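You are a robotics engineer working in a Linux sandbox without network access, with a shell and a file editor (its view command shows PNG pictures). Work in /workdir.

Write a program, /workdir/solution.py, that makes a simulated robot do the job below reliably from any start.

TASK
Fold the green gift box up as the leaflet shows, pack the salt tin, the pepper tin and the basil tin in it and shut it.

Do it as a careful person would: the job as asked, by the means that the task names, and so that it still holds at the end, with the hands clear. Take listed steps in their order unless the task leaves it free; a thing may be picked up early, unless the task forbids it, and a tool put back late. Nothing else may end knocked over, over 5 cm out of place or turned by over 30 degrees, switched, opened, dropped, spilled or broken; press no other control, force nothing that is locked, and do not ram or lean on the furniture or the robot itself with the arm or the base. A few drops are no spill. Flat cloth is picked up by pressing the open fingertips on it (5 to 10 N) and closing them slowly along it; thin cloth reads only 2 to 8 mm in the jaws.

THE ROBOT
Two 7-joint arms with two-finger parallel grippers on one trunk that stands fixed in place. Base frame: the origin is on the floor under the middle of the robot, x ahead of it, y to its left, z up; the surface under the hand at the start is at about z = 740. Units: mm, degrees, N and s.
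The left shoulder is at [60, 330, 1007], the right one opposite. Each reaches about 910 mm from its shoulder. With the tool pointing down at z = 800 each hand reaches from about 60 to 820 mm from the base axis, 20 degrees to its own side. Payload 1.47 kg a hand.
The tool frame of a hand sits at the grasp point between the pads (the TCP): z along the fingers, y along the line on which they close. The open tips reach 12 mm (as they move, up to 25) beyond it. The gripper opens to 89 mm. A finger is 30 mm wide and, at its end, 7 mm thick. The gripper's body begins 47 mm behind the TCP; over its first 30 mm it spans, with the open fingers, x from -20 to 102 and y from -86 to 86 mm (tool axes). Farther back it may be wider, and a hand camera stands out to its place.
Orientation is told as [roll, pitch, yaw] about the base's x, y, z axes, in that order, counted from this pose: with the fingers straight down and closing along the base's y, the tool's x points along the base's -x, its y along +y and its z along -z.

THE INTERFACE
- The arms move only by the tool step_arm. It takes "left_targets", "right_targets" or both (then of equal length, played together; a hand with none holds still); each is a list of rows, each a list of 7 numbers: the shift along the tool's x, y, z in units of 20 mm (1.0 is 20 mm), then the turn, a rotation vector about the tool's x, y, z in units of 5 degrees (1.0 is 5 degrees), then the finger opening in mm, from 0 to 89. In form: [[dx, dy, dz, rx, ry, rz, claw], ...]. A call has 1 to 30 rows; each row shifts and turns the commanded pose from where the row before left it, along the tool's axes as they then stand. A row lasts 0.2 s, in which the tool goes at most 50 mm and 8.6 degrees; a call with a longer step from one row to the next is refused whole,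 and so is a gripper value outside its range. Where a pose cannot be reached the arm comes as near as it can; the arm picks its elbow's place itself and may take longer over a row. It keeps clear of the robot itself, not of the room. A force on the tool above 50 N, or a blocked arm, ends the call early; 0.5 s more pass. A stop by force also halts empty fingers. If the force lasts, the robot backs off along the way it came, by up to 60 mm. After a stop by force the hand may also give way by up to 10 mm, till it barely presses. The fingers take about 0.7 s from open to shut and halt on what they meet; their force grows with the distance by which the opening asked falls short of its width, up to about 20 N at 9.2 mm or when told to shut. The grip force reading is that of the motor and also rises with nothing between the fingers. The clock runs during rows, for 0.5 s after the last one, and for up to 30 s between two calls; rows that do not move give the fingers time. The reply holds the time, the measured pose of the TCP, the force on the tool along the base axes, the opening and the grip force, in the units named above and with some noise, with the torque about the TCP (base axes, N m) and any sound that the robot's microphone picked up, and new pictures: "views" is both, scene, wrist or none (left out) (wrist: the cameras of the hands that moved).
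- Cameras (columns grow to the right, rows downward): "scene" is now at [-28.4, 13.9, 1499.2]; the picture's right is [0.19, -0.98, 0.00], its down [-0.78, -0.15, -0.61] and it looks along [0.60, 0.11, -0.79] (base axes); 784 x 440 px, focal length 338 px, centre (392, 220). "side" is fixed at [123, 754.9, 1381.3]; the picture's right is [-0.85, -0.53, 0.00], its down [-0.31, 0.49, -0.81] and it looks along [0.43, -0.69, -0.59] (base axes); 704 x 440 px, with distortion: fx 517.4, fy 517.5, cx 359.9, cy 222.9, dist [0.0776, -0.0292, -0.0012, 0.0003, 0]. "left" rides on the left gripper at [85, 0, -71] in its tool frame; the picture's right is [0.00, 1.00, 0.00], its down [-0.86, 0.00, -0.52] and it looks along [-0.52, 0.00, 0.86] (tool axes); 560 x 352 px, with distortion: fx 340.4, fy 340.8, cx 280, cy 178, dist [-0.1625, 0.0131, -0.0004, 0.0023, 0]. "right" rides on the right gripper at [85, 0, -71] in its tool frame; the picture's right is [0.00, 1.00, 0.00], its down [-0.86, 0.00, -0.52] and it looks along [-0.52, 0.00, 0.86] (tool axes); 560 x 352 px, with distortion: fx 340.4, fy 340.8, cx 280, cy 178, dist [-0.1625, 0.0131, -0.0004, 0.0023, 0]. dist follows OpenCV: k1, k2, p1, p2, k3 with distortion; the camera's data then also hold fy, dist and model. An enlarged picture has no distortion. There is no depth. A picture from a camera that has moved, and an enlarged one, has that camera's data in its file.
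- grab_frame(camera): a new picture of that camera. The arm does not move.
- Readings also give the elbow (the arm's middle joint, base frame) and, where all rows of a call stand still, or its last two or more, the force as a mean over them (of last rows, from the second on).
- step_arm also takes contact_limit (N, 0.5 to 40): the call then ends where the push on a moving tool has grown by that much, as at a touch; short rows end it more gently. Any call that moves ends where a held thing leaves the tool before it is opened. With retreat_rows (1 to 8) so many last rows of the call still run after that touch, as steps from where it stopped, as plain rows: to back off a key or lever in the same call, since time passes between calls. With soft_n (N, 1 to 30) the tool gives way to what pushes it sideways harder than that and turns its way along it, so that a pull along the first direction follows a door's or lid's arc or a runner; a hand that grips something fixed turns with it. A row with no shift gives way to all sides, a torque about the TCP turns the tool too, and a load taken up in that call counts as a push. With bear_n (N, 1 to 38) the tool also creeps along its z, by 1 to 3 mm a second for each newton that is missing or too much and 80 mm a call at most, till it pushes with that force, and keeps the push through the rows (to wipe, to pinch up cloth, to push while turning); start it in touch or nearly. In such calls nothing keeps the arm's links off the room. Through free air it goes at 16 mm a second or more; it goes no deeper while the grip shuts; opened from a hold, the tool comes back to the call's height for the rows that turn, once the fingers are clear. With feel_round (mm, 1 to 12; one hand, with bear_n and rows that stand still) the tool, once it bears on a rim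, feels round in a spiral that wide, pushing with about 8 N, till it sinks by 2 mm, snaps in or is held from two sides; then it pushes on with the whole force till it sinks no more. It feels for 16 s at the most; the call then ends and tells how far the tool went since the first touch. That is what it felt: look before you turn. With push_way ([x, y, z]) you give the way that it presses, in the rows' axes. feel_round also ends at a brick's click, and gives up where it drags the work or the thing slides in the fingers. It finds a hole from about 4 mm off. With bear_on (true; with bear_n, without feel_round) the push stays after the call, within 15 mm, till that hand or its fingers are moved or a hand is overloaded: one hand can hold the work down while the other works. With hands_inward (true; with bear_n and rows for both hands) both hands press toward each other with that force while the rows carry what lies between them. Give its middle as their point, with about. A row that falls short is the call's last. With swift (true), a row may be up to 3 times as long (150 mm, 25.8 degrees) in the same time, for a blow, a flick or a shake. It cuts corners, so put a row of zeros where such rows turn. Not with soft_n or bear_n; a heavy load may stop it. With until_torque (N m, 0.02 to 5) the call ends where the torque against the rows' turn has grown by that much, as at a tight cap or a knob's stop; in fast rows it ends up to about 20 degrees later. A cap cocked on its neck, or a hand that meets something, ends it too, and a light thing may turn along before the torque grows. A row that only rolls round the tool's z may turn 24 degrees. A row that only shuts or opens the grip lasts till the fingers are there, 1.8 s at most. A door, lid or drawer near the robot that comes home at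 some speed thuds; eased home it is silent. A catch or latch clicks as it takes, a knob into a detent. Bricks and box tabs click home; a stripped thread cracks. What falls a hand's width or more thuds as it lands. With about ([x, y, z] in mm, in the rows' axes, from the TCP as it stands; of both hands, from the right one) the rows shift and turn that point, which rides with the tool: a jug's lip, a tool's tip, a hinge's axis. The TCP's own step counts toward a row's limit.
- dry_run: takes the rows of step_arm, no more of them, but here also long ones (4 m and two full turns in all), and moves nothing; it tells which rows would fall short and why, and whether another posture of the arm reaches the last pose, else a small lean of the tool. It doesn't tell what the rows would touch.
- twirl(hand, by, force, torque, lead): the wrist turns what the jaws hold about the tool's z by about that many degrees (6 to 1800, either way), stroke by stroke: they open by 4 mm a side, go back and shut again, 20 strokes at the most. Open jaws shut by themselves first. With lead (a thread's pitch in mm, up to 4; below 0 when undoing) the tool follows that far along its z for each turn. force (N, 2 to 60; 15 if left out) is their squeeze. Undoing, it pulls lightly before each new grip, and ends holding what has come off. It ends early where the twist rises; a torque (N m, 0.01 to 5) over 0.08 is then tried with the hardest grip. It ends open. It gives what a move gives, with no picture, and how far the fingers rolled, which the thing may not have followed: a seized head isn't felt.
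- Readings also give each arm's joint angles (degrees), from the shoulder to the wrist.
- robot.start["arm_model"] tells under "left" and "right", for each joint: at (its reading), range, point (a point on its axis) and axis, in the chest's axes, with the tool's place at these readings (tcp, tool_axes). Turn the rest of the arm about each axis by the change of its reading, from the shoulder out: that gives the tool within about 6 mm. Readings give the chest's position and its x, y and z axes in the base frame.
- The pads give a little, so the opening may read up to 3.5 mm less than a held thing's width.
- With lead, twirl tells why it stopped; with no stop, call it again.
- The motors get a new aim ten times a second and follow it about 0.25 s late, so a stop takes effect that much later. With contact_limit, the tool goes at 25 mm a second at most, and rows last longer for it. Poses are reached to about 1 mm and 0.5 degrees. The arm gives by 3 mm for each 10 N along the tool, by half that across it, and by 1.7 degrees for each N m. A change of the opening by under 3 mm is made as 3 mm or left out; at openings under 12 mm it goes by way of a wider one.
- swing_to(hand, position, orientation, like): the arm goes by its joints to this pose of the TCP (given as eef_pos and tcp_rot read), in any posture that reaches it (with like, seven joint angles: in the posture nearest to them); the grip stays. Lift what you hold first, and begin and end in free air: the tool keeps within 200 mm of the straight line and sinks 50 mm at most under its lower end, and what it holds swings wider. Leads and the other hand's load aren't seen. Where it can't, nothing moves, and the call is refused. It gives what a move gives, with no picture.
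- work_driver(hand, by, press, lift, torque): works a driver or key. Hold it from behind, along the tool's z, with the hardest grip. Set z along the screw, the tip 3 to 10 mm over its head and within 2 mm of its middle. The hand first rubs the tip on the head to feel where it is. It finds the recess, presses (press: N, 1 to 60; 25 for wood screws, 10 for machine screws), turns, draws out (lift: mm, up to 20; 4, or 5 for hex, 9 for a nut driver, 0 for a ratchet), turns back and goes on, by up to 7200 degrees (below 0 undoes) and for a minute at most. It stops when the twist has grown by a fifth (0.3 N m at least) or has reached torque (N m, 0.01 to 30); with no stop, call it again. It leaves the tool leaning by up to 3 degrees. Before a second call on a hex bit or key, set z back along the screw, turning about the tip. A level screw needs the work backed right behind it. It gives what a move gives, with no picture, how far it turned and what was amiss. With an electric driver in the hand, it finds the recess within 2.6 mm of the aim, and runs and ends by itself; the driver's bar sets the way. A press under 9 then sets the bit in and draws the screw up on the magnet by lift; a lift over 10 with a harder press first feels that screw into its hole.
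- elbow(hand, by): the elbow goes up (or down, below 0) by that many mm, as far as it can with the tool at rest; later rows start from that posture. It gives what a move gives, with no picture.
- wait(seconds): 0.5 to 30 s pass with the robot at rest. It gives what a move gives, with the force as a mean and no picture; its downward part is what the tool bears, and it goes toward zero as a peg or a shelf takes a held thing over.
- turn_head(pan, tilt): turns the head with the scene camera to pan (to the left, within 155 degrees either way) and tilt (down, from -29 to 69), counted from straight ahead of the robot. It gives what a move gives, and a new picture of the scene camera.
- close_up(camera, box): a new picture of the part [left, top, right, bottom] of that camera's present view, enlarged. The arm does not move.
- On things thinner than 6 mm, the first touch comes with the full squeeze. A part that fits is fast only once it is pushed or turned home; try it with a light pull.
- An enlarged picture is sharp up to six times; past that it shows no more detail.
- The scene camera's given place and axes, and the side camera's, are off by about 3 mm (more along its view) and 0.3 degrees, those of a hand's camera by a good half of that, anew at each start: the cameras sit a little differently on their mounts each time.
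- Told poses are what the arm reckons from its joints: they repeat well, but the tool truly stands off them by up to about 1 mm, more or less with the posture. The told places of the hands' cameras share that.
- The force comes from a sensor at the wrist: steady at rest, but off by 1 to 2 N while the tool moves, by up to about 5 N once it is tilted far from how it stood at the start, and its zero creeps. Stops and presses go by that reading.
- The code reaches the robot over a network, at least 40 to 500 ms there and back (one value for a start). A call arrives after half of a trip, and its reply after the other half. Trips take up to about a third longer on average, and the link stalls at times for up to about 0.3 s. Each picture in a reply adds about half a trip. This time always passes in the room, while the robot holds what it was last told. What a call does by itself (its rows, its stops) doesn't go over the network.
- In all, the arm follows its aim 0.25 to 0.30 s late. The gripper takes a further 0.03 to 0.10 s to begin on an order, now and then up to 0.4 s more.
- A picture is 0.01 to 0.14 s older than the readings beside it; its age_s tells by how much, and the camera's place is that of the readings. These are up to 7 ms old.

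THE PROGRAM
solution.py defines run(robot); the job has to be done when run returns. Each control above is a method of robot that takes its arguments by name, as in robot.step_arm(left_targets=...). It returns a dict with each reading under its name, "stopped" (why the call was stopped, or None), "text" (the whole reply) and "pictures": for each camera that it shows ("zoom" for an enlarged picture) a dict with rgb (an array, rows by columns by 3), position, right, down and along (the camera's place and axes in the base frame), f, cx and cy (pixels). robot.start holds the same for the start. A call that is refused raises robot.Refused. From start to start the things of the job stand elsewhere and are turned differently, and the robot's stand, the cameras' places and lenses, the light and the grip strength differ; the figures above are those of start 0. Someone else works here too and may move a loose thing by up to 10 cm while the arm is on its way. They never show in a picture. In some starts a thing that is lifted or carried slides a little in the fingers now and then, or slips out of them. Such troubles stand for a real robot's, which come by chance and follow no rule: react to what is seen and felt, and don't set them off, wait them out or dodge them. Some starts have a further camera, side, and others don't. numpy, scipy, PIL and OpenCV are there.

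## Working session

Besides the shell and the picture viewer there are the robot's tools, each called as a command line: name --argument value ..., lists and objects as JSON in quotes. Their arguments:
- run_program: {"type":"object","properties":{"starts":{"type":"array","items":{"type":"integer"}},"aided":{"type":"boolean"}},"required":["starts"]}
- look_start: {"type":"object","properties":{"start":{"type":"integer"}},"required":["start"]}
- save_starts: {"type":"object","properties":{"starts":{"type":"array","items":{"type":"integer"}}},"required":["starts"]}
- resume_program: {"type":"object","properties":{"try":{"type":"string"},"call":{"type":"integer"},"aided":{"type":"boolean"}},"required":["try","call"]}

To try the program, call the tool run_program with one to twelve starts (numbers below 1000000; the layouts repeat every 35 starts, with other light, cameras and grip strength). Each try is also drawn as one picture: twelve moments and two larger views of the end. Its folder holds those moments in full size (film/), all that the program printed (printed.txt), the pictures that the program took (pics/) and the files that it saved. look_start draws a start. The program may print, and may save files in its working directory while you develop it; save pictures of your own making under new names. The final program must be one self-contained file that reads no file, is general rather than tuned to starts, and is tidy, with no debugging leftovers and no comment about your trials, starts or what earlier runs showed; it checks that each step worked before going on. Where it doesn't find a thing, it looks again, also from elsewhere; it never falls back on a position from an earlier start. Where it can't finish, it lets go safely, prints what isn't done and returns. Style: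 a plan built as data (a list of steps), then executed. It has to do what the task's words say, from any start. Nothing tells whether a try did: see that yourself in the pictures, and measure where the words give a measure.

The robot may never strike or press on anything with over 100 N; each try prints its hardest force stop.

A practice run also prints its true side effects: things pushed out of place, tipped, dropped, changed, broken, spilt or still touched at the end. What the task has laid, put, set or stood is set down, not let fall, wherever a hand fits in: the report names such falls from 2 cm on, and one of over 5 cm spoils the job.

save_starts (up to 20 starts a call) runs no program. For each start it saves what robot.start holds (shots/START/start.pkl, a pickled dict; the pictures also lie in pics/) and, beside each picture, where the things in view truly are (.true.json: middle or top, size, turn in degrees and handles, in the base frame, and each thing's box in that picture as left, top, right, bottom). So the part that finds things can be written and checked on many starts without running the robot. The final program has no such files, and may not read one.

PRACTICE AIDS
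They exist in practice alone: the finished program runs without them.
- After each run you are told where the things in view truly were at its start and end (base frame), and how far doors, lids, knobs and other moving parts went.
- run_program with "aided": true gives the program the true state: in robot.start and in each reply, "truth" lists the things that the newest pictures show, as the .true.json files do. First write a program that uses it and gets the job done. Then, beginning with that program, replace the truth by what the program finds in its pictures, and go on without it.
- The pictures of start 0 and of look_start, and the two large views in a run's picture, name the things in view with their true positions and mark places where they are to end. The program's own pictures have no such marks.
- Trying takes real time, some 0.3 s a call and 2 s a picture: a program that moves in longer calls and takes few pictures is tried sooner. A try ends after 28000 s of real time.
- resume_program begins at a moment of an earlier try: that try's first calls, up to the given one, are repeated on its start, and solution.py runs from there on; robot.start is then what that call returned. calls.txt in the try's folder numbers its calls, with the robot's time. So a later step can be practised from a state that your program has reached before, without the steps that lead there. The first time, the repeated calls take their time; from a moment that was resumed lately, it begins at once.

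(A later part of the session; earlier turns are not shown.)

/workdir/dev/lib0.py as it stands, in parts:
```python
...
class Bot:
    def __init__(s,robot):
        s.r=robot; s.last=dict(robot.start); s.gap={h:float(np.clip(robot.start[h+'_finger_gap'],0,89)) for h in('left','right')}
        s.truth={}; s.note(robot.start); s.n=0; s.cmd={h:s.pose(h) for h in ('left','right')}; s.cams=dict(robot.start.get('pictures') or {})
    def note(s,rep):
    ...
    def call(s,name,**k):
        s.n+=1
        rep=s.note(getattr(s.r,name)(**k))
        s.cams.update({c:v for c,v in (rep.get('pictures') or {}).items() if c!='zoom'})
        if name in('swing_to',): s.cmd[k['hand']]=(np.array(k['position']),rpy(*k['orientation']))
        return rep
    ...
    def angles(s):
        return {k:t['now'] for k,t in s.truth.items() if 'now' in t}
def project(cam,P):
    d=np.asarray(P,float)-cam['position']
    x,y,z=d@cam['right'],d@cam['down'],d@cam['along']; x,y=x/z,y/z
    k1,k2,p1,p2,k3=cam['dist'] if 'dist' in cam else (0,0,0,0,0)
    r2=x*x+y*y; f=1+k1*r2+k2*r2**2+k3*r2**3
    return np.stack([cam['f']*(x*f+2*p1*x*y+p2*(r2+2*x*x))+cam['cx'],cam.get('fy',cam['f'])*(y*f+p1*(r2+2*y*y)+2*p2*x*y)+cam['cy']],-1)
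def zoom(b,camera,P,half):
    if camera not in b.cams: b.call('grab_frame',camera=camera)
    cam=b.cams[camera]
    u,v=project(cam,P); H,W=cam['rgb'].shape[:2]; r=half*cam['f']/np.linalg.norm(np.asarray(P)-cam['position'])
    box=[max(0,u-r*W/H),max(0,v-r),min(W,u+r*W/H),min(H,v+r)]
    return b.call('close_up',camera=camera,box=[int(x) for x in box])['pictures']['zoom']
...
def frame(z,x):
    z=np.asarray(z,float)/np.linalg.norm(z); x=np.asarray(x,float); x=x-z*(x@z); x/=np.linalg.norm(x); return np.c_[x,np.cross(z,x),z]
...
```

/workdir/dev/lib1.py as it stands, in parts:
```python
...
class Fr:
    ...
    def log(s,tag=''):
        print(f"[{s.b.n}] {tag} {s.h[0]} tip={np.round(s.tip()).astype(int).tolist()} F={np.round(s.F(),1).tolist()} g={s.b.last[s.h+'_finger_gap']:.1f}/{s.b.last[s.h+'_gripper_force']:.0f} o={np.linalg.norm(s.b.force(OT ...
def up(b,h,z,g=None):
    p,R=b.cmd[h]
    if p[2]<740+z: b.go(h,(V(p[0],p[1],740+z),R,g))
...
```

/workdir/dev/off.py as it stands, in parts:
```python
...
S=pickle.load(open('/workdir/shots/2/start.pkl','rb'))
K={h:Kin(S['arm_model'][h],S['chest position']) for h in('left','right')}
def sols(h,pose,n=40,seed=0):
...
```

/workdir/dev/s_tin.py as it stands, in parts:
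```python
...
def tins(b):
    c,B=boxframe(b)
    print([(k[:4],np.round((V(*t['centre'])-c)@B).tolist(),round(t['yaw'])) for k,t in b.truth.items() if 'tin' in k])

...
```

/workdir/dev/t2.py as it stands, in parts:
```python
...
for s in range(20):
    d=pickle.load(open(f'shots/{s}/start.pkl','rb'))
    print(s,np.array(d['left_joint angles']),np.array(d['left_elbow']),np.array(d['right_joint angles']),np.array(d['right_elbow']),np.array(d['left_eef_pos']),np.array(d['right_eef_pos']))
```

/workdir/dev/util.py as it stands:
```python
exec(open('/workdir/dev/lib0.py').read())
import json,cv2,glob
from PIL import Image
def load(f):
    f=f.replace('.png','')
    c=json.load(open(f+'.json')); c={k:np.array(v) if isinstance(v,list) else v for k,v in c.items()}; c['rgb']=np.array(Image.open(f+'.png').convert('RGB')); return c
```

resume_program --try "053_start2" --call 305 --aided true

```text
start 2: the program ran to its end; ended at 747 s after 32 calls; force stops 0; side effects: none; picture: runs/058_start2/film.png
truly, at the start (base frame, mm): green gift box middle [588.0, 30.0, 741.0], turned -173.0 degrees; salt tin middle [536.0, 240.0, 749.0], turned -74.0 degrees; green gift box inside top [589.0, 26.0, 743.0], turned -173.0 degrees; pepper tin middle [542.0, -304.0, 749.0], turned 0.0 degrees; basil tin middle [553.0, -385.0, 749.0], turned 28.0 degrees; green gift box right lid wing middle [509.0, -151.0, 741.0], turned to 0.0 degrees (shut 90.0, open 0.0); green gift box right front ear middle [470.0, 100.0, 741.0], turned to -0.0 degrees (shut 90.0, open 0.0); green gift box right back ear middle [490.0, -67.0, 741.0], turned to 0.0 degrees (shut 90.0, open 0.0); green gift box right outer wall middle [469.0, 15.0, 741.0], turned to -0.0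 degrees (shut 90.0, open 0.0); green gift box right wall top middle [434.0, 11.0, 741.0], turned to 0.0 degrees (shut 90.0, open 0.0); green gift box front wall middle [578.0, 114.0, 741.0], turned to 0.0 degrees (shut 90.0, open 0.0); green gift box right inner wall middle [400.0, 7.0, 741.0], turned to 0.0 degrees (shut 90.0, open 0.0); green gift box lid middle [609.0, -139.0, 741.0], turned to -0.0 degrees (shut 90.0, open 0.0); green gift box tuck flap middle [619.0, -218.0, 741.0], turned to -0.0 degrees (shut 90.0, open 0.0); green gift box back wall middle [599.0, -55.0, 741.0], turned to -0.0 degrees (shut 90.0, open 0.0); green gift box left front ear middle [686.0, 126.0, 741.0], turned to -0.0 degrees (shut 90.0, open 0.0)
truly, at the end (base frame, mm): green gift box middle [477.0, 2.0, 741.0], turned -90.0 degrees; green gift box left wall top middle [477.0, 87.0, 804.0], turned to 93.3 degrees (shut 90.0, open 0.0); green gift box right wall top middle [477.0, -83.0, 805.0], turned to 88.7 degrees (shut 90.0, open 0.0); green gift box left outer wall middle [477.0, 90.0, 773.0], turned to 89.6 degrees (shut 90.0, open 0.0); green gift box right outer wall middle [477.0, -87.0, 773.0], turned to 89.6 degrees (shut 90.0, open 0.0); green gift box left lid wing middle [478.0, 79.0, 779.0], turned to 89.0 degrees (shut 90.0, open 0.0); green gift box left inner wall middle [477.0, 83.0, 773.0], turned to 86.1 degrees (shut 90.0, open 0.0); green gift box right lid wing middle [479.0, -76.0, 779.0], turned to 89.1 degrees (shut 90.0, open 0.0); green gift box right inner wall middle [477.0, -80.0, 774.0], turned to 90.6 degrees (shut 90.0, open 0.0); green gift box lid middle [478.0, 2.0, 802.0], turned to 91.4 degrees (shut 90.0, open 0.0); green gift box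 front wall middle [423.0, 2.0, 773.0], turned to 89.3 degrees (shut 90.0, open 0.0); green gift box tuck flap middle [426.0, 2.0, 772.0], turned to 88.2 degrees (shut 90.0, open 0.0); green gift box back wall middle [531.0, 2.0, 773.0], turned to 91.1 degrees (shut 90.0, open 0.0)
truly, parts that move: green gift box right lid wing turns from 90 (shut) to 0 (open) degrees: 0 at the start, 0 to 89.1 on the way, 89.1 at the end; green gift box right front ear turns from 90 (shut) to 0 (open) degrees: -0 at the start, -0 to -0 on the way, -0 at the end; green gift box right back ear turns from 90 (shut) to 0 (open) degrees: 0 at the start, 0 to 0 on the way, 0 at the end; green gift box right outer wall turns from 90 (shut) to 0 (open) degrees: -0 at the start, -0 to 89.6 on the way, 89.6 at the end; green gift box right wall top turns from 90 (shut) to 0 (open) degrees: 0 at the start, 0 to 88.7 on the way, 88.7 at the end; green gift box front wall turns from 90 (shut) to 0 (open) degrees: 0 at the start, 0 to 90.1 on the way, 89.3 at the end; green gift box right inner wall turns from 90 (shut) to 0 (open) degrees: 0 at the start, 0 to 90.6 on the way, 90.6 at the end; green gift box lid turns from 90 (shut) to 0 (open) degrees: -0 at the start, -17.3 to 91.4 on the way, 91.4 at the end
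] F=[-0.8, 0.1, 1.7] g=88.7/2 o=1|bw=91 fw=90 liw=86 llw=89 low=90 lwt=93 l=54 riw=91 rlw=88 rwt=89 tf=61 @486,1,-89,0
     q [143, -78, -112, 91, -13, 60, -48]
[10] near l tip=[-20, -38, 112] F=[-0.3, -0.7, 0.9] g=66.9/0 o=1|bw=91 fw=90 liw=86 llw=89 low=90 lwt=93 l=51 riw=91 rlw=88 rwt=89 tf=61 @481,1,-90,0
[11] tuck 80 l tip=[-20, -34, 101] F=[-0.7, -1.3, 0.8] g=54.7/0 o=1|bw=91 fw=90 liw=86 llw=89 low=90 lwt=93 l=56 riw=91 rlw=88 rwt=89 tf=80 @484,2,-89,0
[11]  r tip=[41, 67, 38] F=[0.1, -0.1, -0.6] g=0.0/23 o=2|bw=91 fw=90 liw=86 llw=89 low=90 lwt=93 l=56 riw=91 rlw=88 rwt=89 tf=80 @484,2,-89,0
[12] tuck 102 l tip=[-20, -28, 97] F=[-0.6, -2.5, 1.0] g=46.4/0 o=2|bw=91 fw=90 liw=86 llw=89 low=90 lwt=93 l=57 riw=91 rlw=88 rwt=89 tf=98 @488,3,-89,0
[12]  r tip=[41, 68, 38] F=[0.3, 1.4, -0.6] g=0.0/23 o=3|bw=91 fw=90 liw=86 llw=89 low=90 lwt=93 l=57 riw=91 rlw=88 rwt=89 tf=98 @488,3,-89,0
[13] tuck 116 l tip=[-20, -24, 96] F=[-1.3, -3.2, 1.6] g=38.8/1 o=2|bw=91 fw=90 liw=86 llw=89 low=90 lwt=93 l=57 riw=91 rlw=88 rwt=89 tf=112 @488,2,-89,0
[13]  r tip=[41, 68, 38] F=[0.4, 2.0, -0.6] g=0.0/23 o=4|bw=91 fw=90 liw=86 llw=89 low=90 lwt=93 l=57 riw=91 rlw=88 rwt=89 tf=112 @488,2,-89,0
[14] lid 61 l tip=[-20, -26, 88] F=[-2.1, -2.0, 1.4] g=39.1/1 o=2|bw=91 fw=90 liw=86 llw=89 low=90 lwt=93 l=61 riw=91 rlw=88 rwt=89 tf=114 @488,3,-89,0
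[15] lid 67 l tip=[-20, -27, 79] F=[-1.4, -2.6, 1.1] g=39.1/1 o=1|bw=91 fw=90 liw=86 llw=89 low=90 lwt=93 l=67 riw=91 rlw=89 rwt=89 tf=114 @488,3,-90,0
[16] open l tip=[-20, -48, 93] F=[-0.3, -0.2, 1.4] g=70.5/1 o=0|bw=91 fw=89 liw=86 llw=89 low=90 lwt=93 l=64 riw=91 rlw=88 rwt=89 tf=104 @481,3,-90,0
[17] lid 78 l tip=[-20, -56, 80] F=[-0.8, -1.2, 1.7] g=70.5/0 o=0|bw=91 fw=89 liw=86 llw=89 low=90 lwt=93 l=75 riw=91 rlw=89 rwt=89 tf=101 @477,2,-90,0
[18] lid 87 l tip=[-20, -58, 68] F=[-1.1, -1.1, 1.6] g=69.9/0 o=0|bw=91 fw=89 liw=86 llw=89 low=90 lwt=93 l=86 riw=91 rlw=89 rwt=89 tf=93 @477,2,-90,0
[19] lid 90 l tip=[-20, -57, 64] F=[-0.4, -1.2, 2.1] g=70.5/0 o=0|bw=91 fw=89 liw=86 llw=89 low=90 lwt=93 l=90 riw=91 rlw=89 rwt=89 tf=90 @477,2,-90,0
[20] lid 91 l tip=[-20, -58, 62] F=[-0.3, -1.2, 1.9] g=70.5/0 o=0|bw=91 fw=89 liw=86 llw=89 low=90 lwt=93 l=91 riw=91 rlw=89 rwt=89 tf=88 @477,2,-90,0
[22] off l tip=[-20, -48, 102] F=[-0.9, -0.7, -1.0] g=69.9/0 o=0|bw=91 fw=89 liw=86 llw=89 low=90 lwt=93 l=91 riw=91 rlw=89 rwt=89 tf=88 @477,2,-90,0
bw=91 fw=89 liw=86 llw=89 low=90 lwt=93 l=91 riw=91 rlw=89 row=90 rwt=89 tf=88 @477,2,-90,0
```

```bash
cd /workdir; ls runs/058_start2/pics | tail -2; python -c "
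from PIL import Image
import glob
f=sorted(glob.glob('runs/058_start2/pics/*zoom.png'))[-1]
Image.open(f).save('pics/shut1.png')"; tail -3 runs/058_start2/calls.txt; grep -n "click\|heard" runs/058_start2/printed.txt
```

```text
398_zoom.json
398_zoom.png
335 746.4 s wait
336 746.6 s grab_frame
337 746.9 s close_up
```

View /workdir/pics/shut1.png

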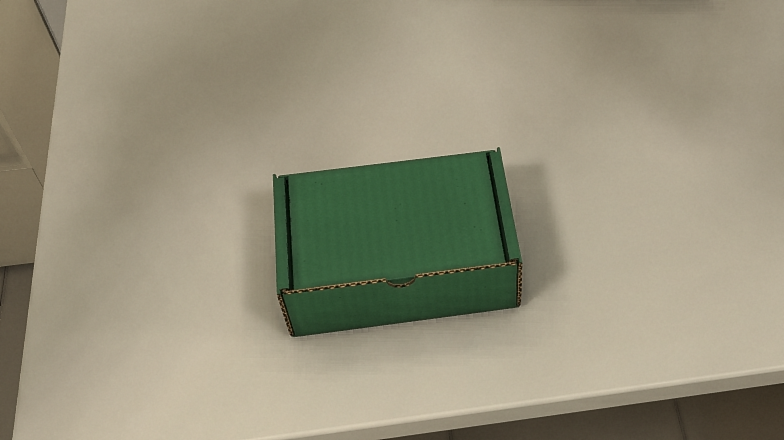

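```bash
cd /workdir; cat > dev/v1.py <<'EOF'
exec(open('/workdir/dev/util.py').read())
tiles=[]
for s in range(20):
    S=pickle.load(open(f'shots/{s}/start.pkl','rb')); cam=S['pictures']['scene']
    xs=np.arange(1000,150,-3.2); ys=np.arange(620,-620,-3.3)
    P=np.stack([*np.meshgrid(xs,ys,indexing='ij'),np.full((len(xs),len(ys)),740.)],-1)
    uv=project(cam,P).astype(np.float32); im=cv2.remap(cam['rgb'],uv[...,0],uv[...,1],cv2.INTER_LINEAR)
    for x in (300,400): im[int((1000-x)/3.2),::6]=(255,0,0)
    im[::6,int(620/3.3)]=(255,0,0)
    cv2.putText(im,str(s),(3,16),0,.6,(255,255,0),2); tiles.append(im)
    print(s,S['head pan, tilt'],round(cam['f']),np.round(cam['position']),S['chest position'],list(S['pictures']))
Image.fromarray(np.vstack([np.hstack(tiles[i:i+5]) for i in range(0,20,5)])).save('pics/rect.png')
EOF
python dev/v1.py
```

```text
0 [10.7, 52.2] 338 [ -28.   14. 1499.] [-0.0, 0.1, 1006.9] ['scene', 'right', 'left', 'side']
1 [7.2, 49.2] 334 [ -25.   10. 1503.] [-0.0, -0.1, 1007.0] ['scene', 'right', 'left', 'side']
2 [-8.5, 52.7] 319 [ -28.  -11. 1499.] [0.0, 0.1, 1007.0] ['scene', 'right', 'left', 'side']
3 [-2.0, 49.4] 263 [ -24.   -3. 1503.] [-0.1, -0.0, 1006.9] ['scene', 'right', 'left', 'side']
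4 [-0.8, 55.4] 293 [-3.000e+01 -1.000e+00  1.495e+03] [-0.1, 0.1, 1006.9] ['scene', 'right', 'left', 'side']
5 [-6.2, 56.8] 360 [ -32.   -8. 1493.] [0.0, -0.0, 1007.0] ['scene', 'right', 'left', 'side']
6 [0.4, 50.6] 320 [ -26.    0. 1501.] [0.0, 0.0, 1006.9] ['scene', 'right', 'left', 'side']
7 [7.2, 54.7] 363 [ -30.    9. 1496.] [-0.0, -0.0, 1006.9] ['scene', 'right', 'left', 'side']
8 [2.3, 53.0] 278 [ -28.    3. 1498.] [-0.1, 0.1, 1006.8] ['scene', 'right', 'left', 'side']
9 [-3.7, 53.7] 294 [ -29.   -5. 1497.] [-0.1, -0.1, 1007.0] ['scene', 'right', 'left', 'side']
10 [-10.1, 52.4] 271 [ -28.  -13. 1499.] [-0.2, -0.1, 1007.0] ['scene', 'right', 'left', 'side']
11 [8.2, 57.5] 335 [ -33.   10. 1492.] [-0.1, 0.1, 1007.0] ['scene', 'right', 'left', 'side']
12 [-1.4, 52.0] 308 [ -27.   -2. 1500.] [-0.1, -0.1, 1007.0] ['scene', 'right', 'left', 'side']
13 [-6.5, 57.5] 293 [ -33.   -8. 1492.] [-0.0, 0.0, 1007.0] ['scene', 'right', 'left', 'side']
14 [-2.3, 51.7] 281 [ -27.   -3. 1500.] [0.1, 0.2, 1006.9] ['scene', 'right', 'left', 'side']
15 [-3.4, 51.1] 289 [ -26.   -5. 1501.] [-0.1, -0.0, 1007.1] ['scene', 'right', 'left', 'side']
16 [-8.8, 50.2] 352 [ -26.  -12. 1502.] [-0.1, 0.0, 1006.9] ['scene', 'right', 'left', 'side']
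17 [17.3, 58.5] 335 [ -37.   20. 1491.] [-0.1, 0.1, 1006.9] ['scene', 'right', 'left', 'side']
18 [-1.1, 54.4] 346 [ -29.   -2. 1496.] [0.0, 0.0, 1006.8] ['scene', 'right', 'left', 'side']
19 [1.0, 54.0] 274 [-2.900e+01  1.000e+00  1.497e+03] [-0.2, -0.1, 1007.0] ['scene', 'right', 'left', 'side']
```

View /workdir/pics/rect.png

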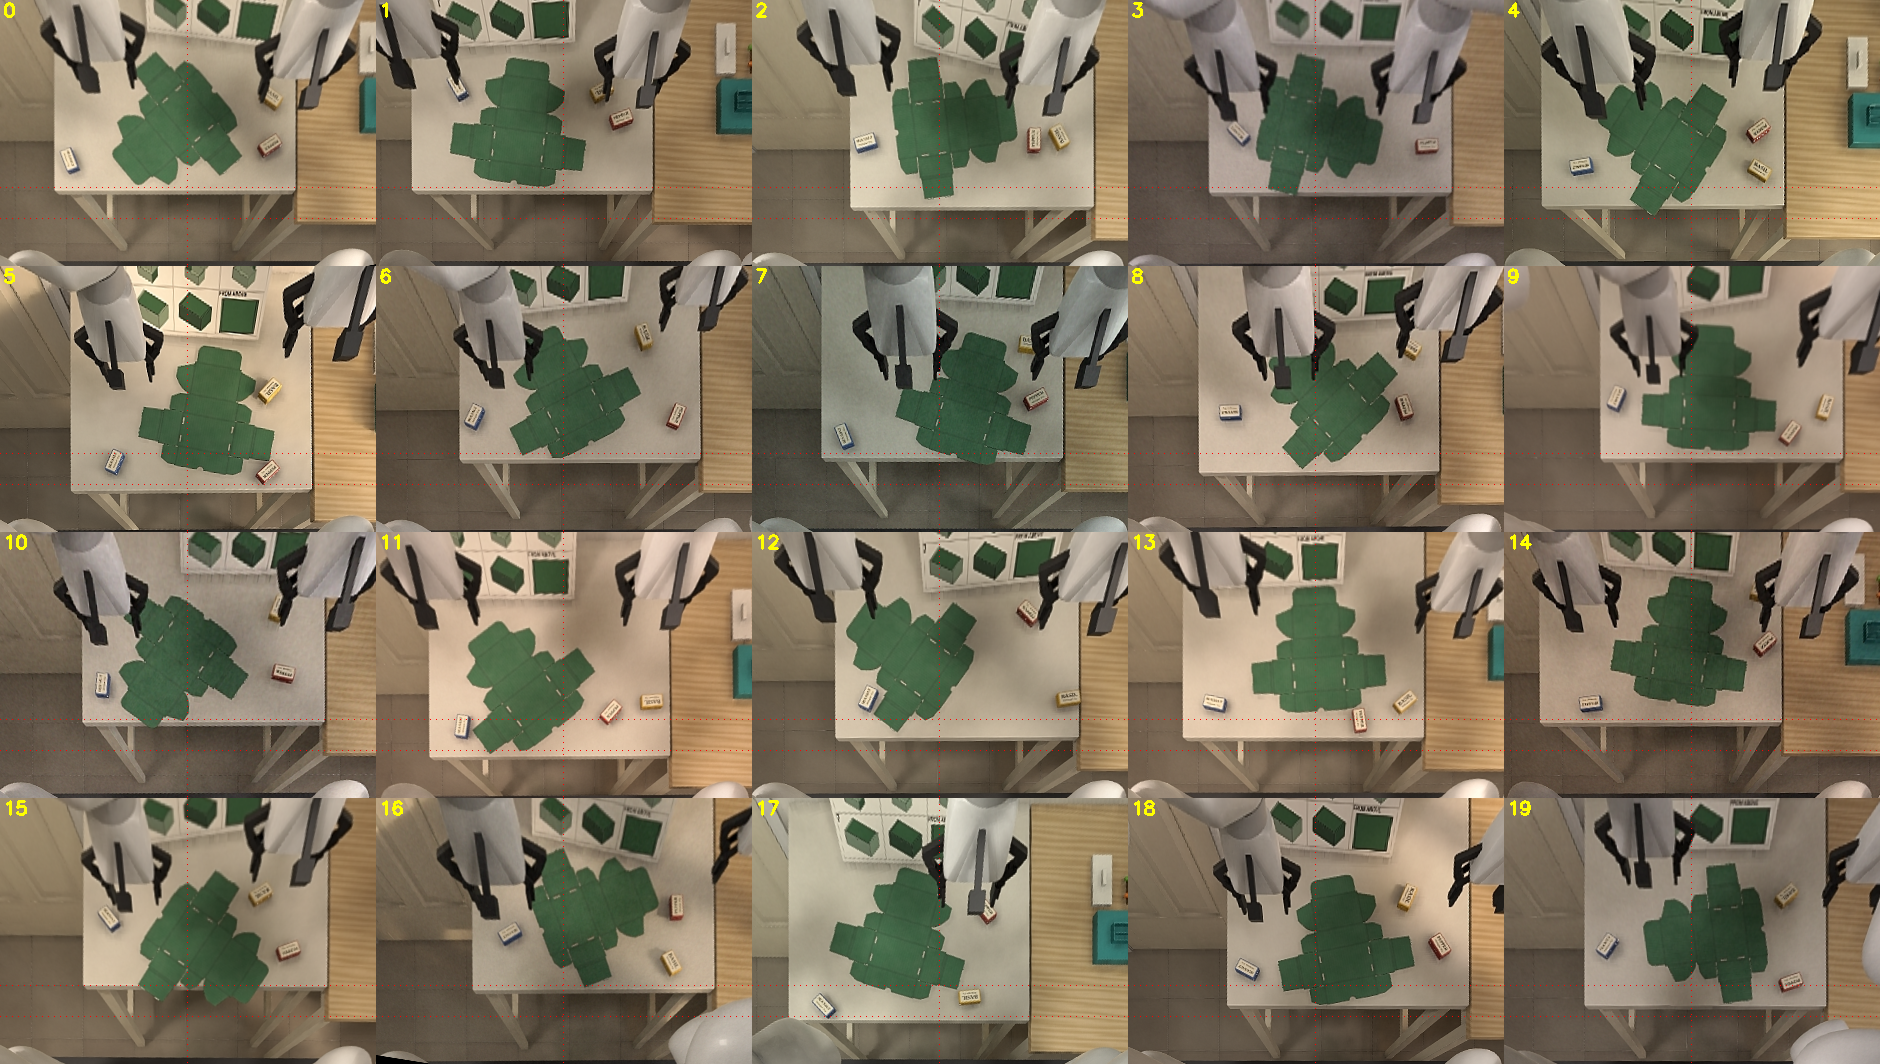

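```bash
mkdir -p /workdir/src; cd /workdir; cat > src/a_geom.py <<'EOF'
"""Folds the green gift box as its leaflet shows, packs the three tins in it and shuts it.

Units are mm, degrees and N. The box frame has its origin under the middle of the box's
floor: u runs to the right, v toward the lid and z up. Creased card springs back to about
0.6 of the angle it was bent to, so every flap is bent well past its place.
"""
from collections import namedtuple

import cv2
import numpy as np
from scipy import ndimage
from scipy.spatial.transform import Rotation

TABLE_Z = 740.0
CARD = 2.6
LEFT, RIGHT = "left", "right"
HANDS = (LEFT, RIGHT)
SIGN = {LEFT: -1, RIGHT: 1}
OTHER = {LEFT: RIGHT, RIGHT: LEFT}
X, Y, Z = np.eye(3)
TOOL_DOWN = np.diag([-1.0, 1.0, -1.0])


class Trouble(Exception):
    """A move or a look did not go as planned."""


# ---------------------------------------------------------------- geometry

def vec(*values):
    return np.array(values, float)


def sin(angle):
    return np.sin(np.radians(angle))


def cos(angle):
    return np.cos(np.radians(angle))


def tan(angle):
    return np.tan(np.radians(angle))


def norm(vector):
    return float(np.linalg.norm(vector))


def wrap(angle, period=360):
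    return (angle + period / 2) % period - period / 2


def span(start, end, step):
    """Values from start to end, both included, at most step apart."""
    return np.linspace(start, end, int(np.ceil(abs(end - start) / step)) + 1)


def turn_about(axis, angle):
    return cv2.Rodrigues(np.asarray(axis, float) * np.radians(angle) / norm(axis))[0]


def from_rpy(roll, pitch, yaw):
    return Rotation.from_euler("xyz", [roll, pitch, yaw], degrees=True).as_matrix() @ TOOL_DOWN


def to_rpy(axes):
    return Rotation.from_matrix(axes @ TOOL_DOWN).as_euler("xyz", degrees=True).tolist()


def tool_axes(along, camera_side):
    """Tool axes with the fingers along a direction and the hand's camera toward another."""
    z = along / norm(along)
    x = camera_side - z * (camera_side @ z)
    x = x / norm(x)
    return np.c_[x, np.cross(z, x), z]


def tip_reach(gap):
    """How far the fingertips stand beyond the TCP at an opening."""
    return float(np.interp(gap, [0, 10, 20, 40, 60, 75, 89], [24.6, 25.2, 25.3, 24.2, 21.3, 17.6, 12.3]))


class Place(namedtuple("Place", "x y yaw")):
    """Where a thing lies on the table. The box at yaw 0 has its front wall toward the robot."""

    @property
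    def origin(self):
        return vec(self.x, self.y, TABLE_Z)

    @property
    def axes(self):
        return turn_about(Z, self.yaw - 90)

    def points(self, local):
        return self.origin + np.asarray(local, float) @ self.axes.T

    def local(self, points):
        return (np.asarray(points, float) - self.origin) @ self.axes


# ---------------------------------------------------------------- the blank and the tins

Panel = namedtuple("Panel", "parent hinge axis outline")


def blank_panels():
    """The panels of the flat blank, parents first; each turns inward about its hinge."""
    def whole(half):
        return half + [(-u, v) for u, v in half[::-1]]

    panels = {
        "floor": (None, (0, 0), (1, 0), whole([(88.3, -54), (88.3, 54)])),
        "front": ("floor", (0, -54), (-1, 0), whole([(4, -107.5), (10, -116.5), (85, -116.5), (85, -54)])),
        "back": ("floor", (0, 54), (1, 0), whole([(85, 54), (85, 117)])),
        "lid": ("back", (0, 117), (1, 0), whole([(77, 117), (77, 222)])),
        "tuck": ("lid", (0, 222), (1, 0), whole([(72, 222), (72, 258), (66, 272), (52, 278)])),
    }
    ear = [(85, 56.5), (134.5, 56.5), (134.5, 98.5), (109, 112.5), (85, 114)]
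    wing = [(77, 120), (88, 122), (100, 129), (112, 140), (130, 164), (130, 196), (77, 215)]
    for side, sign in SIGN.items():
        for name, parent, hinge, outline in (
                ("front ear", "front", 85, [(u, -v) for u, v in ear]),
                ("back ear", "back", 85, ear),
                ("outer", "floor", 88.3, [(88.3, -55), (151.3, -55), (151.3, 55), (88.3, 55)]),
                ("top", f"{side} outer", 151.3, [(151.3, -55), (158.2, -55), (158.2, 55), (151.3, 55)]),
                ("inner", f"{side} top", 158.2, [(158.2, -51), (219.5, -48), (219.5, 48), (158.2, 51)]),
                ("wing", "lid", 77, wing)):
            panels[f"{side} {name}"] = (parent, (sign * hinge, 0), (0, -sign),
                                        [(sign * u, v) for u, v in outline])
    result = {}
    for name, (parent, hinge, axis, outline) in panels.items():
        corners = np.c_[np.array(outline, float), np.full(len(outline), CARD / 2)]
        if np.cross(corners, np.roll(corners, -1, 0))[:, 2].sum() < 0:
            corners = corners[::-1]
        result[name] = Panel(parent, vec(*hinge, CARD / 2), vec(*axis, 0), corners)
    return result


def cut_edges(name):
    """Which edges of a panel are cut, and so show the brown core, rather than creased."""
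    outline = PANELS[name].outline
    middles = (outline + np.roll(outline, -1, 0)) / 2
    cut = np.ones(len(outline), bool)
    for other, panel in PANELS.items():
        if other == name or panel.parent == name:
            cut &= np.linalg.norm(np.cross(middles - panel.hinge, panel.axis), axis=1) > 0.5
    return cut


def panel_frames(place, angles):
    """The turn and shift that take each panel from the flat blank to the base frame."""
    frames = {}
    for name, panel in PANELS.items():
        turn, shift = frames.get(panel.parent, (place.axes, place.origin))
        if angles.get(name):
            fold = turn_about(panel.axis, angles[name])
            turn, shift = turn @ fold, shift + turn @ (panel.hinge - fold @ panel.hinge)
        frames[name] = turn, shift
    return frames


PANELS = blank_panels()
CUT = {name: cut_edges(name) for name in PANELS}
BLANK_RIM = np.vstack([np.linspace(a, b, int(norm(b - a) / 12) + 2) for panel in PANELS.values()
                       for a, b in zip(panel.outline, np.roll(panel.outline, -1, 0))])
TINS = ("salt", "pepper", "basil")
TIN_SIZE = vec(40, 70, 18)
TIN_CORNERS = np.array([(u, v, z) for u in (-.5, .5) for v in (-.5, .5) for z in (0, 1)]) * TIN_SIZE
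EOF
cat > src/b_sight.py <<'EOF'


# ---------------------------------------------------------------- sight

def ramp(values, low, high):
    return np.clip((values - low) / (high - low), 0, 1)


class View:
    """A picture with its camera, its colours balanced so that the table is white."""

    def __init__(self, picture, shift=(0, 0, 0), turn=np.eye(3)):
        self.position = np.array(picture["position"], float) + shift
        self.axes = turn @ np.c_[picture["right"], picture["down"], picture["along"]]
        self.focal = vec(picture["f"], picture.get("fy", picture["f"]))
        self.centre = vec(picture["cx"], picture["cy"])
        self.bend = picture.get("dist", (0, 0))[:2]
        rgb = cv2.GaussianBlur(picture["rgb"].astype(np.float32), (0, 0), 0.8) + 4
        pixels = rgb[::4, ::4].reshape(-1, 3)
        pixels = pixels[pixels[:, 2] >= np.percentile(pixels[:, 2], 85)]
        self.rgb = rgb / np.median(pixels, 0)
        self.size = rgb.shape[1::-1]

    def project(self, points):
        local = (points - self.position) @ self.axes
        flat = local[..., :2] / np.maximum(local[..., 2:], 1)
        r2 = np.minimum((flat ** 2).sum(-1, keepdims=True), 2)
        return flat * (1 + self.bend[0] * r2 + self.bend[1] * r2 ** 2) * self.focal + self.centre

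    def from_above(self, image, xs, ys, z=TABLE_Z):
        """The image laid on a level plane: rows follow xs and columns ys."""
        grid = np.stack(np.meshgrid(xs, ys, [z], indexing="ij"), -1)[:, :, 0]
        return cv2.remap(image, (self.project(grid) - 0.5).astype(np.float32), None, cv2.INTER_LINEAR)

    def polygon(self, points):
        return np.round((self.project(points) - 0.5) * 16).astype(np.int32)

    def green(self):
        r, g, b = cv2.split(self.rgb)
        return ramp(1 - np.maximum(r, b) / g, 0.10, 0.22) * ramp(b / g, 0.2, 0.35) * (1 - ramp(b / g, 0.9, 1))

    def brown(self):
        r, g, b = cv2.split(self.rgb)
        return ramp(1 - b / r, 0.12, 0.28) * ramp(r / g, 0.9, 1.05)

    def dark(self):
        return 1 - ramp(self.rgb.max(2), 0.2, 0.35)

    def tin_colour(self, tin):
        r, g, b = cv2.split(self.rgb)
        if tin == "salt":
            return ramp(b / np.maximum(r * 1.3, g), 1.15, 1.35) * ramp(b, 0.12, 0.2)
        if tin == "pepper":
            return ramp(r / np.maximum(g, b), 1.5, 1.9) * ramp(b / g, 0.55, 0.75) * ramp(r, 0.1, 0.18)
        return ramp(g / b, 1.6, 2.1) * ramp(r / g, 0.95, 1.08) * ramp(g, 0.12, 0.2)


def climb(score, values, moves, rounds):
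    """Coordinate search. A move is a direction in the values; a round is (step, reach in steps)."""
    values = np.array(values, float)
    best = score(values)
    for step, reach in rounds:
        for _ in range(4):
            before = best
            for move in moves:
                start = values
                for k in (*range(-reach, 0), *range(1, reach + 1)):
                    tried = start + move * step * k
                    result = score(tried)
                    if result > best:
                        best, values = result, tried
            if best == before:
                break
    return values, best


class BoxMatch:
    """Scores a drawing of the box against the green faces and brown cut edges in a picture."""

    def __init__(self, view):
        self.view = view
        green, brown, dark = view.green(), view.brown(), view.dark()
        self.green = green
        self.face = np.maximum(2 * green - 1, np.maximum(brown, dark) - 1).astype(np.float32)
        self.edge = (self.face + 6 * cv2.GaussianBlur(brown, (0, 0), 1.5) - 0.5).astype(np.float32)

    def draw(self, place, angles):
        view, canvas, layers = self.view, np.zeros(self.green.shape, np.uint8), []
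        for name, (turn, shift) in panel_frames(place, angles).items():
            corners = PANELS[name].outline @ turn.T + shift
            depth = np.inf if name == "floor" else norm(corners.mean(0) - view.position)
            layers.append((depth, name, corners, turn[:, 2]))
        for _, name, corners, normal in sorted(layers, key=lambda layer: -layer[0]):
            sight = view.position - corners
            half = normal * np.copysign(CARD / 2, sight[0] @ normal)
            near, far = view.polygon(np.array([corners + half, corners - half]))
            facing = (np.cross(np.roll(corners, -1, 0) - corners, normal) * sight).sum(1) > 0
            cv2.fillPoly(canvas, [near], 1, shift=4)
            for i in np.flatnonzero(facing):
                j = (i + 1) % len(near)
                cv2.fillConvexPoly(canvas, np.array([near[i], near[j], far[j], far[i]]),
                                   2 if CUT[name][i] else 1, shift=4)
        return canvas

    def score(self, place, angles):
        canvas = self.draw(place, angles)
        return float(np.vdot(self.face, canvas == 1) + np.vdot(self.edge, canvas == 2))

    def agreement(self, place, angles):
        """The share of the drawn faces that is green in the picture."""
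        faces = self.draw(place, angles) == 1
        return float(self.green[faces].mean()) if faces.sum() > 500 else 0.0


def fit_box(match, place, angles, free):
    """Refines the box's place, and the angles named in free within their (low, high) limits."""
    names = list(free)
    low, high = np.array([free[name] for name in names]).reshape(-1, 2).T

    def score(values):
        if (values[3:] < low).any() or (values[3:] > high).any():
            return -np.inf
        return match.score(Place(*values[:3]), {**angles, **dict(zip(names, values[3:]))})

    unit = np.eye(3 + len(names))
    moves = [unit[0], unit[1], unit[2] * 0.5, *(unit[3:] * 1.5)]
    for i, name in enumerate(names):
        if PANELS[name].parent in names and PANELS[name].axis[0]:
            moves.append(unit[3 + i] * 1.5 - unit[3 + names.index(PANELS[name].parent)] * 1.5)
    start = [*place, *np.clip([angles.get(name, 0) for name in names], low, high)]
    values, best = climb(score, start, moves, ((4, 3), (2, 5), (0.6, 2), (0.25, 1)))
    return Place(*values[:3]), {**angles, **dict(zip(names, values[3:]))}, best


def search_box(view, table, angles):
    """Finds the box's outline anywhere on the table, at any yaw."""
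    xs, ys = np.arange(-150, 1250, 5.0), np.arange(-900, 900, 5.0)
    seen = view.from_above(2 * view.green() - 1, xs, ys).astype(np.float32)
    seen[xs > table.front + 600] = 0
    best, middle = (-np.inf, None), vec(table.front + 200, 0, TABLE_Z)
    for yaw in range(-180, 180, 4):
        pattern = np.zeros((141, 141), np.float32)
        for name, (turn, shift) in panel_frames(Place(*middle[:2], yaw), angles).items():
            rays = PANELS[name].outline @ turn.T + shift - view.position
            shadow = view.position + rays * (TABLE_Z - view.position[2]) / rays[:, 2:] - middle
            cv2.fillPoly(pattern, [np.round(shadow[:, 1::-1] / 5 + 70).astype(np.int32)], 1)
        _, score, _, (column, row) = cv2.minMaxLoc(cv2.matchTemplate(seen, pattern, cv2.TM_CCORR))
        if score > best[0]:
            best = score, Place(xs[row + 70], ys[column + 70], yaw)
    return best[1]


Table = namedtuple("Table", "front left right")


def find_table(view):
    """The front and side edges of the white table, which stands square to the robot."""
    xs, ys = np.arange(200, 700, 1.0), np.arange(-620, 620, 2.0)
    blue = np.log(view.from_above(view.rgb[..., 2].copy(), xs, ys) + 0.02)
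    blue = np.ma.masked_where(view.from_above(view.green(), xs, ys) > 0.3, blue)
    along = np.ma.median(blue[:, abs(ys) < 270], 1).filled(0)
    rise = int(np.argmax((along[16:] - along[:-16])[:280])) + 8
    top = np.median(along[rise + 25:rise + 45])
    front = xs[rise + 25 - np.argmax(along[rise + 25::-1] < top - 0.1)]
    across = np.ma.median(blue[(xs > front + 15) & (xs < front + 200)], 0).filled(0)
    fall, middles = across[:-8] - across[8:], ys[4:-4]
    left = middles[np.argmax(np.where(middles > 200, fall, -9))]
    right = middles[np.argmin(np.where(middles < -200, fall, 9))]
    return Table(front, left, right)


def find_tin(view, tin, region, floor=0.0):
    """The place of a tin that lies flat within a region (x0, x1, y0, y1), or None."""
    colour = view.tin_colour(tin)
    xs, ys = np.arange(region[0], region[1], 2.0), np.arange(region[2], region[3], 2.0)
    seen = view.from_above(colour, xs, ys, TABLE_Z + floor + TIN_SIZE[2] / 2)
    weight = cv2.GaussianBlur(seen, (0, 0), 12, borderType=cv2.BORDER_CONSTANT)
    row, column = np.unravel_index(np.argmax(weight), weight.shape)
    if weight[row, column] < 0.03:
        return None
    evidence = (colour - 0.25 * (view.rgb.min(2) > 0.45)).astype(np.float32)
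    label = TIN_CORNERS[1::2][[0, 1, 3, 2]] * (0.78, 0.85, 1)

    def drawing(values):
        place, canvas = Place(*values), np.zeros(colour.shape, np.uint8)
        cv2.fillConvexPoly(canvas, cv2.convexHull(view.polygon(place.points(TIN_CORNERS + Z * floor))), 1, shift=4)
        cv2.fillConvexPoly(canvas, view.polygon(place.points(label + Z * floor)), 2, shift=4)
        return canvas

    def score(values):
        canvas = drawing(values)
        return float(np.vdot(evidence, canvas == 1) + 0.3 * np.vdot(colour, canvas == 2))

    moves = np.diag([1, 1, 2.0])
    rough = [climb(score, (xs[row], ys[column], yaw), moves, ((4, 2),)) for yaw in range(0, 180, 30)]
    values, _ = climb(score, max(rough, key=lambda fit: fit[1])[0], moves, ((1.5, 2), (0.5, 2)))
    rim = drawing(values) == 1
    return Place(*values) if rim.any() and colour[rim].mean() > 0.3 else None
EOF
cat > dev/v2.py <<'EOF'
import pickle,json,time,sys
exec(open('/workdir/src/a_geom.py').read()+open('/workdir/src/b_sight.py').read())
for s in range(20):
    S=pickle.load(open(f'shots/{s}/start.pkl','rb')); v=View(S['pictures']['scene']); t0=time.time()
    T={}
    import glob
    for f in glob.glob(f'shots/{s}/pics/*.true.json'):
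        j=json.load(open(f)); 
        for t in (j if isinstance(j,list) else j['things']): T[t['name']]=t
    tb=find_table(v); p=search_box(v,tb,{}); m=BoxMatch(v); p,_,sc=fit_box(m,p,{},{})
    b=T['green gift box']; e=(p.x-b['centre'][0],p.y-b['centre'][1],wrap(p.yaw-90-b['yaw']))
    out=[]
    for tin in TINS:
        q=find_tin(v,tin,(tb.front,tb.front+480,tb.right,tb.left)); t=T.get(tin+' tin')
        out.append(None if q is None or t is None else np.round([q.x-t['centre'][0],q.y-t['centre'][1],wrap(q.yaw-t['yaw'],180)]).astype(int).tolist())
    print(s,[int(x) for x in tb],np.round(p).astype(int).tolist(),np.round(e,1),round(m.agreement(p,{}),2),out,round(time.time()-t0,1))
EOF
python dev/v2.py
```

```text
0 [389, 440, -350] [639, 3, 131] [6.4 1.5 1. ] 0.94 [None, None, None] 0.8
1 [390, 500, -288] [531, 153, -7] [ 3.4 10.6 -0.4] 0.94 [None, None, None] 1.0
2 [337, 298, -502] [591, 30, -83] [ 2.8  0.  -0.1] 0.96 [None, None, None] 0.7
3 [383, 352, -444] [603, 61, -104] [-0.6  5.  -1. ] 0.94 [None, None, None] 0.4
4 [341, 494, -300] [521, 44, 57] [4.6 0.8 0.4] 0.96 [None, None, None] 0.8
5 [281, 384, -404] [463, -59, -11] [-6.2 -3.4  0.4] 0.95 [None, None, None] 0.8
6 [380, 342, -446] [537, -39, 28] [-5.8  0.6  0.9] 0.92 [None, None, None] 0.8
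7 [385, 388, -402] [503, -78, -16] [-2.6 -3.  -0.3] 0.97 [None, None, None] 0.9
8 [340, 384, -402] [542, -79, 44] [ 6.6 -3.8  0.1] 0.85 [None, None, None] 0.7
9 [383, 302, -494] [530, -56, -2] [-4.   6.8  0.9] 0.92 [None, None, None] 0.5
10 [389, 346, -448] [632, 5, 144] [4. 3. 0.] 0.94 [None, None, None] 0.7
11 [283, 444, -346] [462, 99, 37] [-5.6  2.4  0. ] 0.94 [None, None, None] 0.8
12 [342, 344, -454] [569, 50, 54] [8.  1.8 0.7] 0.95 [None, None, None] 0.7
13 [341, 438, -352] [546, -11, 4] [ 5.2 -4.4  0. ] 0.93 [None, None, None] 0.5
14 [390, 500, -292] [571, 40, -8] [2.2 5.  0.7] 0.95 [None, None, None] 0.6
15 [399, 346, -456] [546, 0, -125] [ 1.2 -0.2  0. ] 0.95 [None, None, None] 0.5
16 [388, 304, -492] [619, -30, -68] [ 2.  12.   0.7] 0.93 [None, None, None] 0.7
17 [289, 498, -290] [497, 137, -16] [2.  3.4 0. ] 0.95 [None, None, None] 0.7
18 [335, 290, -500] [470, -100, 10] [-3.  -0.7 -1. ] 0.96 [None, [-4, 0, -1], None] 0.7
19 [335, 354, -440] [569, -123, 97] [-2. 10.  0.] 0.94 [None, None, None] 0.6
```

```bash
cd /workdir; cat > dev/v3.py <<'EOF'
import pickle,json,time,sys,glob
from PIL import Image
exec(open('/workdir/src/a_geom.py').read()+open('/workdir/src/b_sight.py').read())
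rows=[]
for s in range(0,20,2):
    S=pickle.load(open(f'shots/{s}/start.pkl','rb')); T={}
    for f in glob.glob(f'shots/{s}/pics/*.true.json'):
        j=json.load(open(f))
        for t in (j if isinstance(j,list) else j['things']): T[t['name']]=t
    row=[]
    for tin in TINS:
        t=T.get(tin+' tin')
        for cam in ('scene','left' if tin=='salt' else 'right'):
            v=View(S['pictures'][cam]); c=t['centre'] if t else [500,0,0]
            xs=c[0]+np.arange(60,-60,-1.2); ys=c[1]+np.arange(60,-60,-1.2)
            im=v.from_above(v.rgb.astype(np.float32),xs,ys,749); m=v.from_above(v.tin_colour(tin).astype(np.float32),xs,ys,749)
            row.append(np.hstack([np.clip(im*200,0,255),np.repeat(m[...,None]*255,3,2)]).astype(np.uint8))
    rows.append(np.hstack(row))
Image.fromarray(np.vstack(rows)).save('pics/tins.png')
EOF
python dev/v3.py
```

```text
(no output)
```

View /workdir/pics/tins.png

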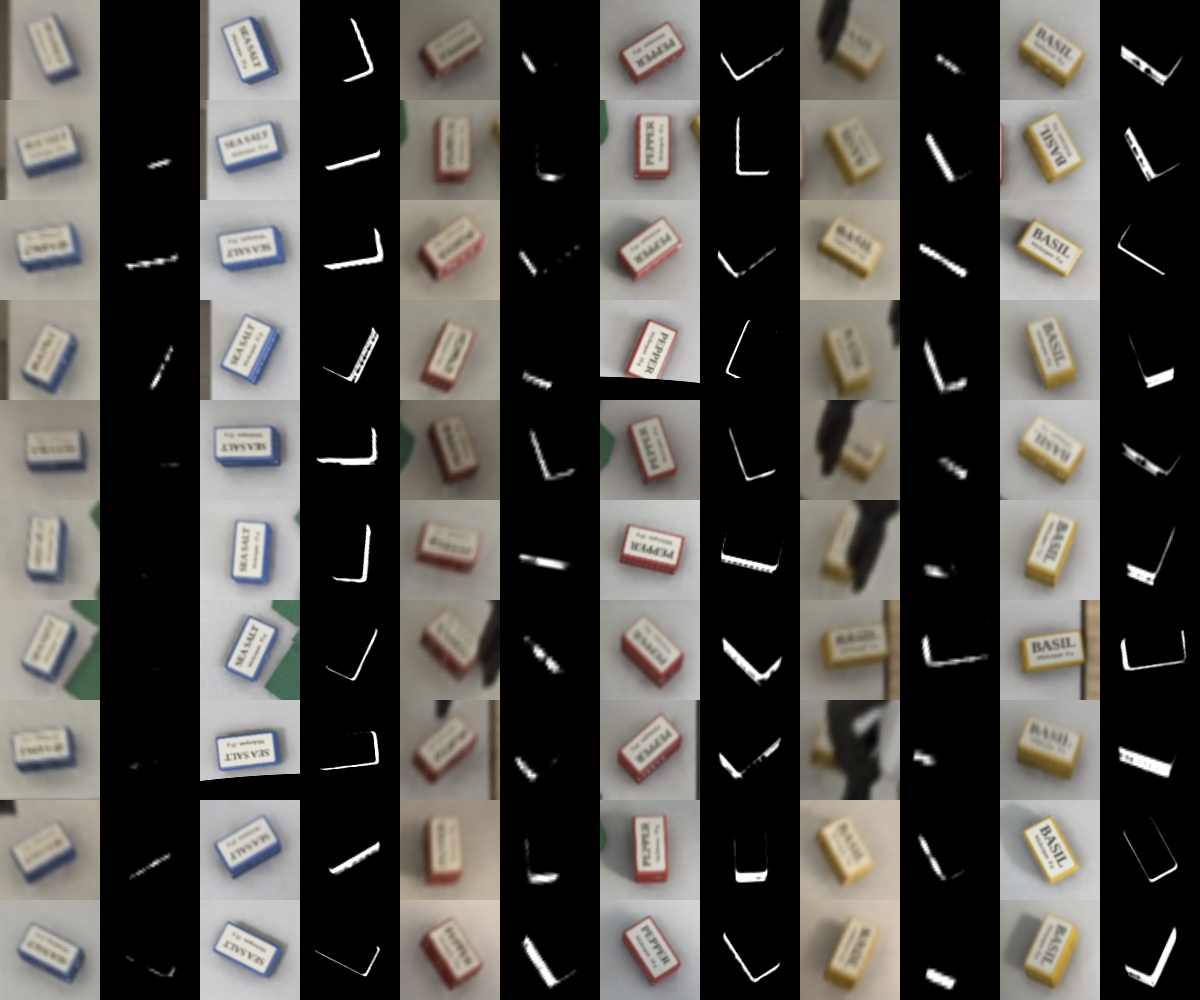

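```bash
cd /workdir; python - <<'EOF'
s=open('src/b_sight.py').read()
s=s.replace("""        pixels = pixels[pixels[:, 2] >= np.percentile(pixels[:, 2], 85)]
""","""        low, high = np.percentile(pixels[:, 2], (70, 90))
        pixels = pixels[(pixels[:, 2] >= low) & (pixels[:, 2] <= high)]
""")
s=s.replace("ramp(b / np.maximum(r * 1.3, g), 1.15, 1.35) * ramp(b, 0.12, 0.2)","ramp(b / np.maximum(r / 1.1, g), 1.12, 1.35) * ramp(b / r, 1.15, 1.4) * ramp(b, 0.15, 0.25)")
s=s.replace("ramp(r / np.maximum(g, b), 1.5, 1.9) * ramp(b / g, 0.55, 0.75)","ramp(r / np.maximum(g, b), 1.2, 1.6) * ramp(b / g, 0.68, 0.85)")
s=s.replace("ramp(g / b, 1.6, 2.1) * ramp(r / g, 0.95, 1.08)","ramp(g / b, 1.35, 1.8) * ramp(r / g, 0.95, 1.05)")
open('src/b_sight.py','w').write(s)
EOF
cat > dev/v4.py <<'EOF'
import pickle,json,time,sys,glob
exec(open('/workdir/src/a_geom.py').read()+open('/workdir/src/b_sight.py').read())
for s in range(20):
    S=pickle.load(open(f'shots/{s}/start.pkl','rb')); T={}
    for f in glob.glob(f'shots/{s}/pics/*.true.json'):
        j=json.load(open(f))
        for t in (j if isinstance(j,list) else j['things']): T[t['name']]=t
    b=T['green gift box']; p0=Place(*b['centre'][:2],b['yaw']+90); out=[]
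    for cam in HANDS:
        v=View(S['pictures'][cam]); m=BoxMatch(v); p,_,sc=fit_box(m,p0,{},{}); out+=[np.round(np.subtract(p,p0),1).tolist(),round(m.agreement(p,{}),2),int(sc/1000)]
    v=View(S['pictures']['scene']); tb=find_table(v)
    for tin in TINS:
        q=find_tin(View(S['pictures'][LEFT if tin=='salt' else RIGHT]),tin,(tb.front,tb.front+480,tb.right,tb.left)); t=T.get(tin+' tin')
        out.append(None if q is None or t is None else np.round([q.x-t['centre'][0],q.y-t['centre'][1],wrap(q.yaw-t['yaw'],180)]).astype(int).tolist())
    print(s,*out)
EOF
python dev/v4.py
```

```text
0 [2.0, 0.5, 0.7] 0.77 27 [-2.0, 1.8, 0.3] 0.65 13 [-2, 0, 1] [-4, 0, 2] [-3, 0, -1]
1 [-3.0, -0.9, 0.0] 0.78 33 [1.2, 2.2, -0.9] 0.68 16 [-2, 2, 0] [0, 2, 1] [-4, 1, 1]
2 [4.4, -1.1, 0.0] 0.79 28 [3.4, -0.6, 0.2] 0.79 30 [4, 0, 2] [5, -2, 0] [4, -1, 5]
3 [1.8, -3.2, 0.0] 0.77 31 [1.1, -0.6, 0.0] 0.77 28 [1, -2, -2] [2, -1, 4] [2, -2, -2]
4 [2.4, -4.0, 0.0] 0.76 23 [-0.2, 4.6, 0.0] 0.66 15 [2, -2, -1] [0, 4, 0] [4, 4, 0]
5 [-1.2, -2.2, 0.0] 0.83 43 [0.6, 3.6, 0.0] 0.67 16 [1, 0, 0] [2, 1, 0] [0, 3, 0]
6 [3.6, -0.9, -0.1] 0.66 20 [-5.8, 3.4, 0.3] 0.74 21 [0, 0, -1] [-4, 0, 0] [-3, 0, -4]
7 [1.5, -3.8, -0.2] 0.7 19 [1.1, -1.0, 0.0] 0.58 7 [2, 0, 2] [0, -2, 2] [4, -4, -1]
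8 [4.6, -1.0, 0.0] 0.74 22 [0.6, 0.2, -0.3] 0.7 19 [6, 4, -4] [-2, -2, 0] [2, -2, 2]
9 [2.0, -2.0, 0.0] 0.82 45 [0.6, 0.6, 0.3] 0.74 18 [3, -1, -1] None None
10 [-1.2, -2.0, 0.0] 0.73 29 [-0.6, 1.4, 0.0] 0.73 16 [-2, -2, -1] [2, -1, 1] [2, 0, 3]
11 [-2.0, 0.0, 0.0] 0.75 29 [2.0, 0.6, 0.0] 0.77 20 None [4, -2, 0] [4, 0, 2]
12 [4.0, -0.8, 1.0] 0.7 20 [-2.0, 3.6, 0.0] 0.74 14 [0, -2, 0] [-2, 0, -1] [-1, -2, 1]
13 [-1.2, -0.2, 0.0] 0.78 27 [-2.6, 6.4, 0.0] 0.55 5 [-3, 0, 0] [-2, 0, 1] [-3, 0, -2]
14 [1.2, -1.3, 0.0] 0.71 28 [2.6, 5.6, 0.0] 0.63 11 [-2, 1, 0] [2, 2, 2] [3, 1, 6]
15 [0.0, -0.8, 0.0] 0.78 41 [-1.4, 3.0, 0.0] 0.82 37 None [0, 0, 0] [-1, 3, -2]
16 [4.8, 2.0, 0.1] 0.81 22 [2.9, 3.4, -0.6] 0.78 21 [4, 4, -3] [1, 1, 1] [0, 0, 0]
17 [-38.9, -73.6, -6.0] 0.44 0 [-2.4, 0.8, 0.0] 0.75 24 [1, -2, -2] [-1, -3, 0] [-4, -2, 0]
18 [1.8, -0.3, 0.0] 0.85 45 [-1.1, 2.6, -0.3] 0.66 17 [-1, 1, 0] [-1, 0, -1] [-2, 0, 1]
19 [1.4, -1.2, -0.3] 0.77 31 [2.6, 4.9, 0.6] 0.8 26 [2, 0, -3] [2, 2, 0] [3, 2, 5]
```

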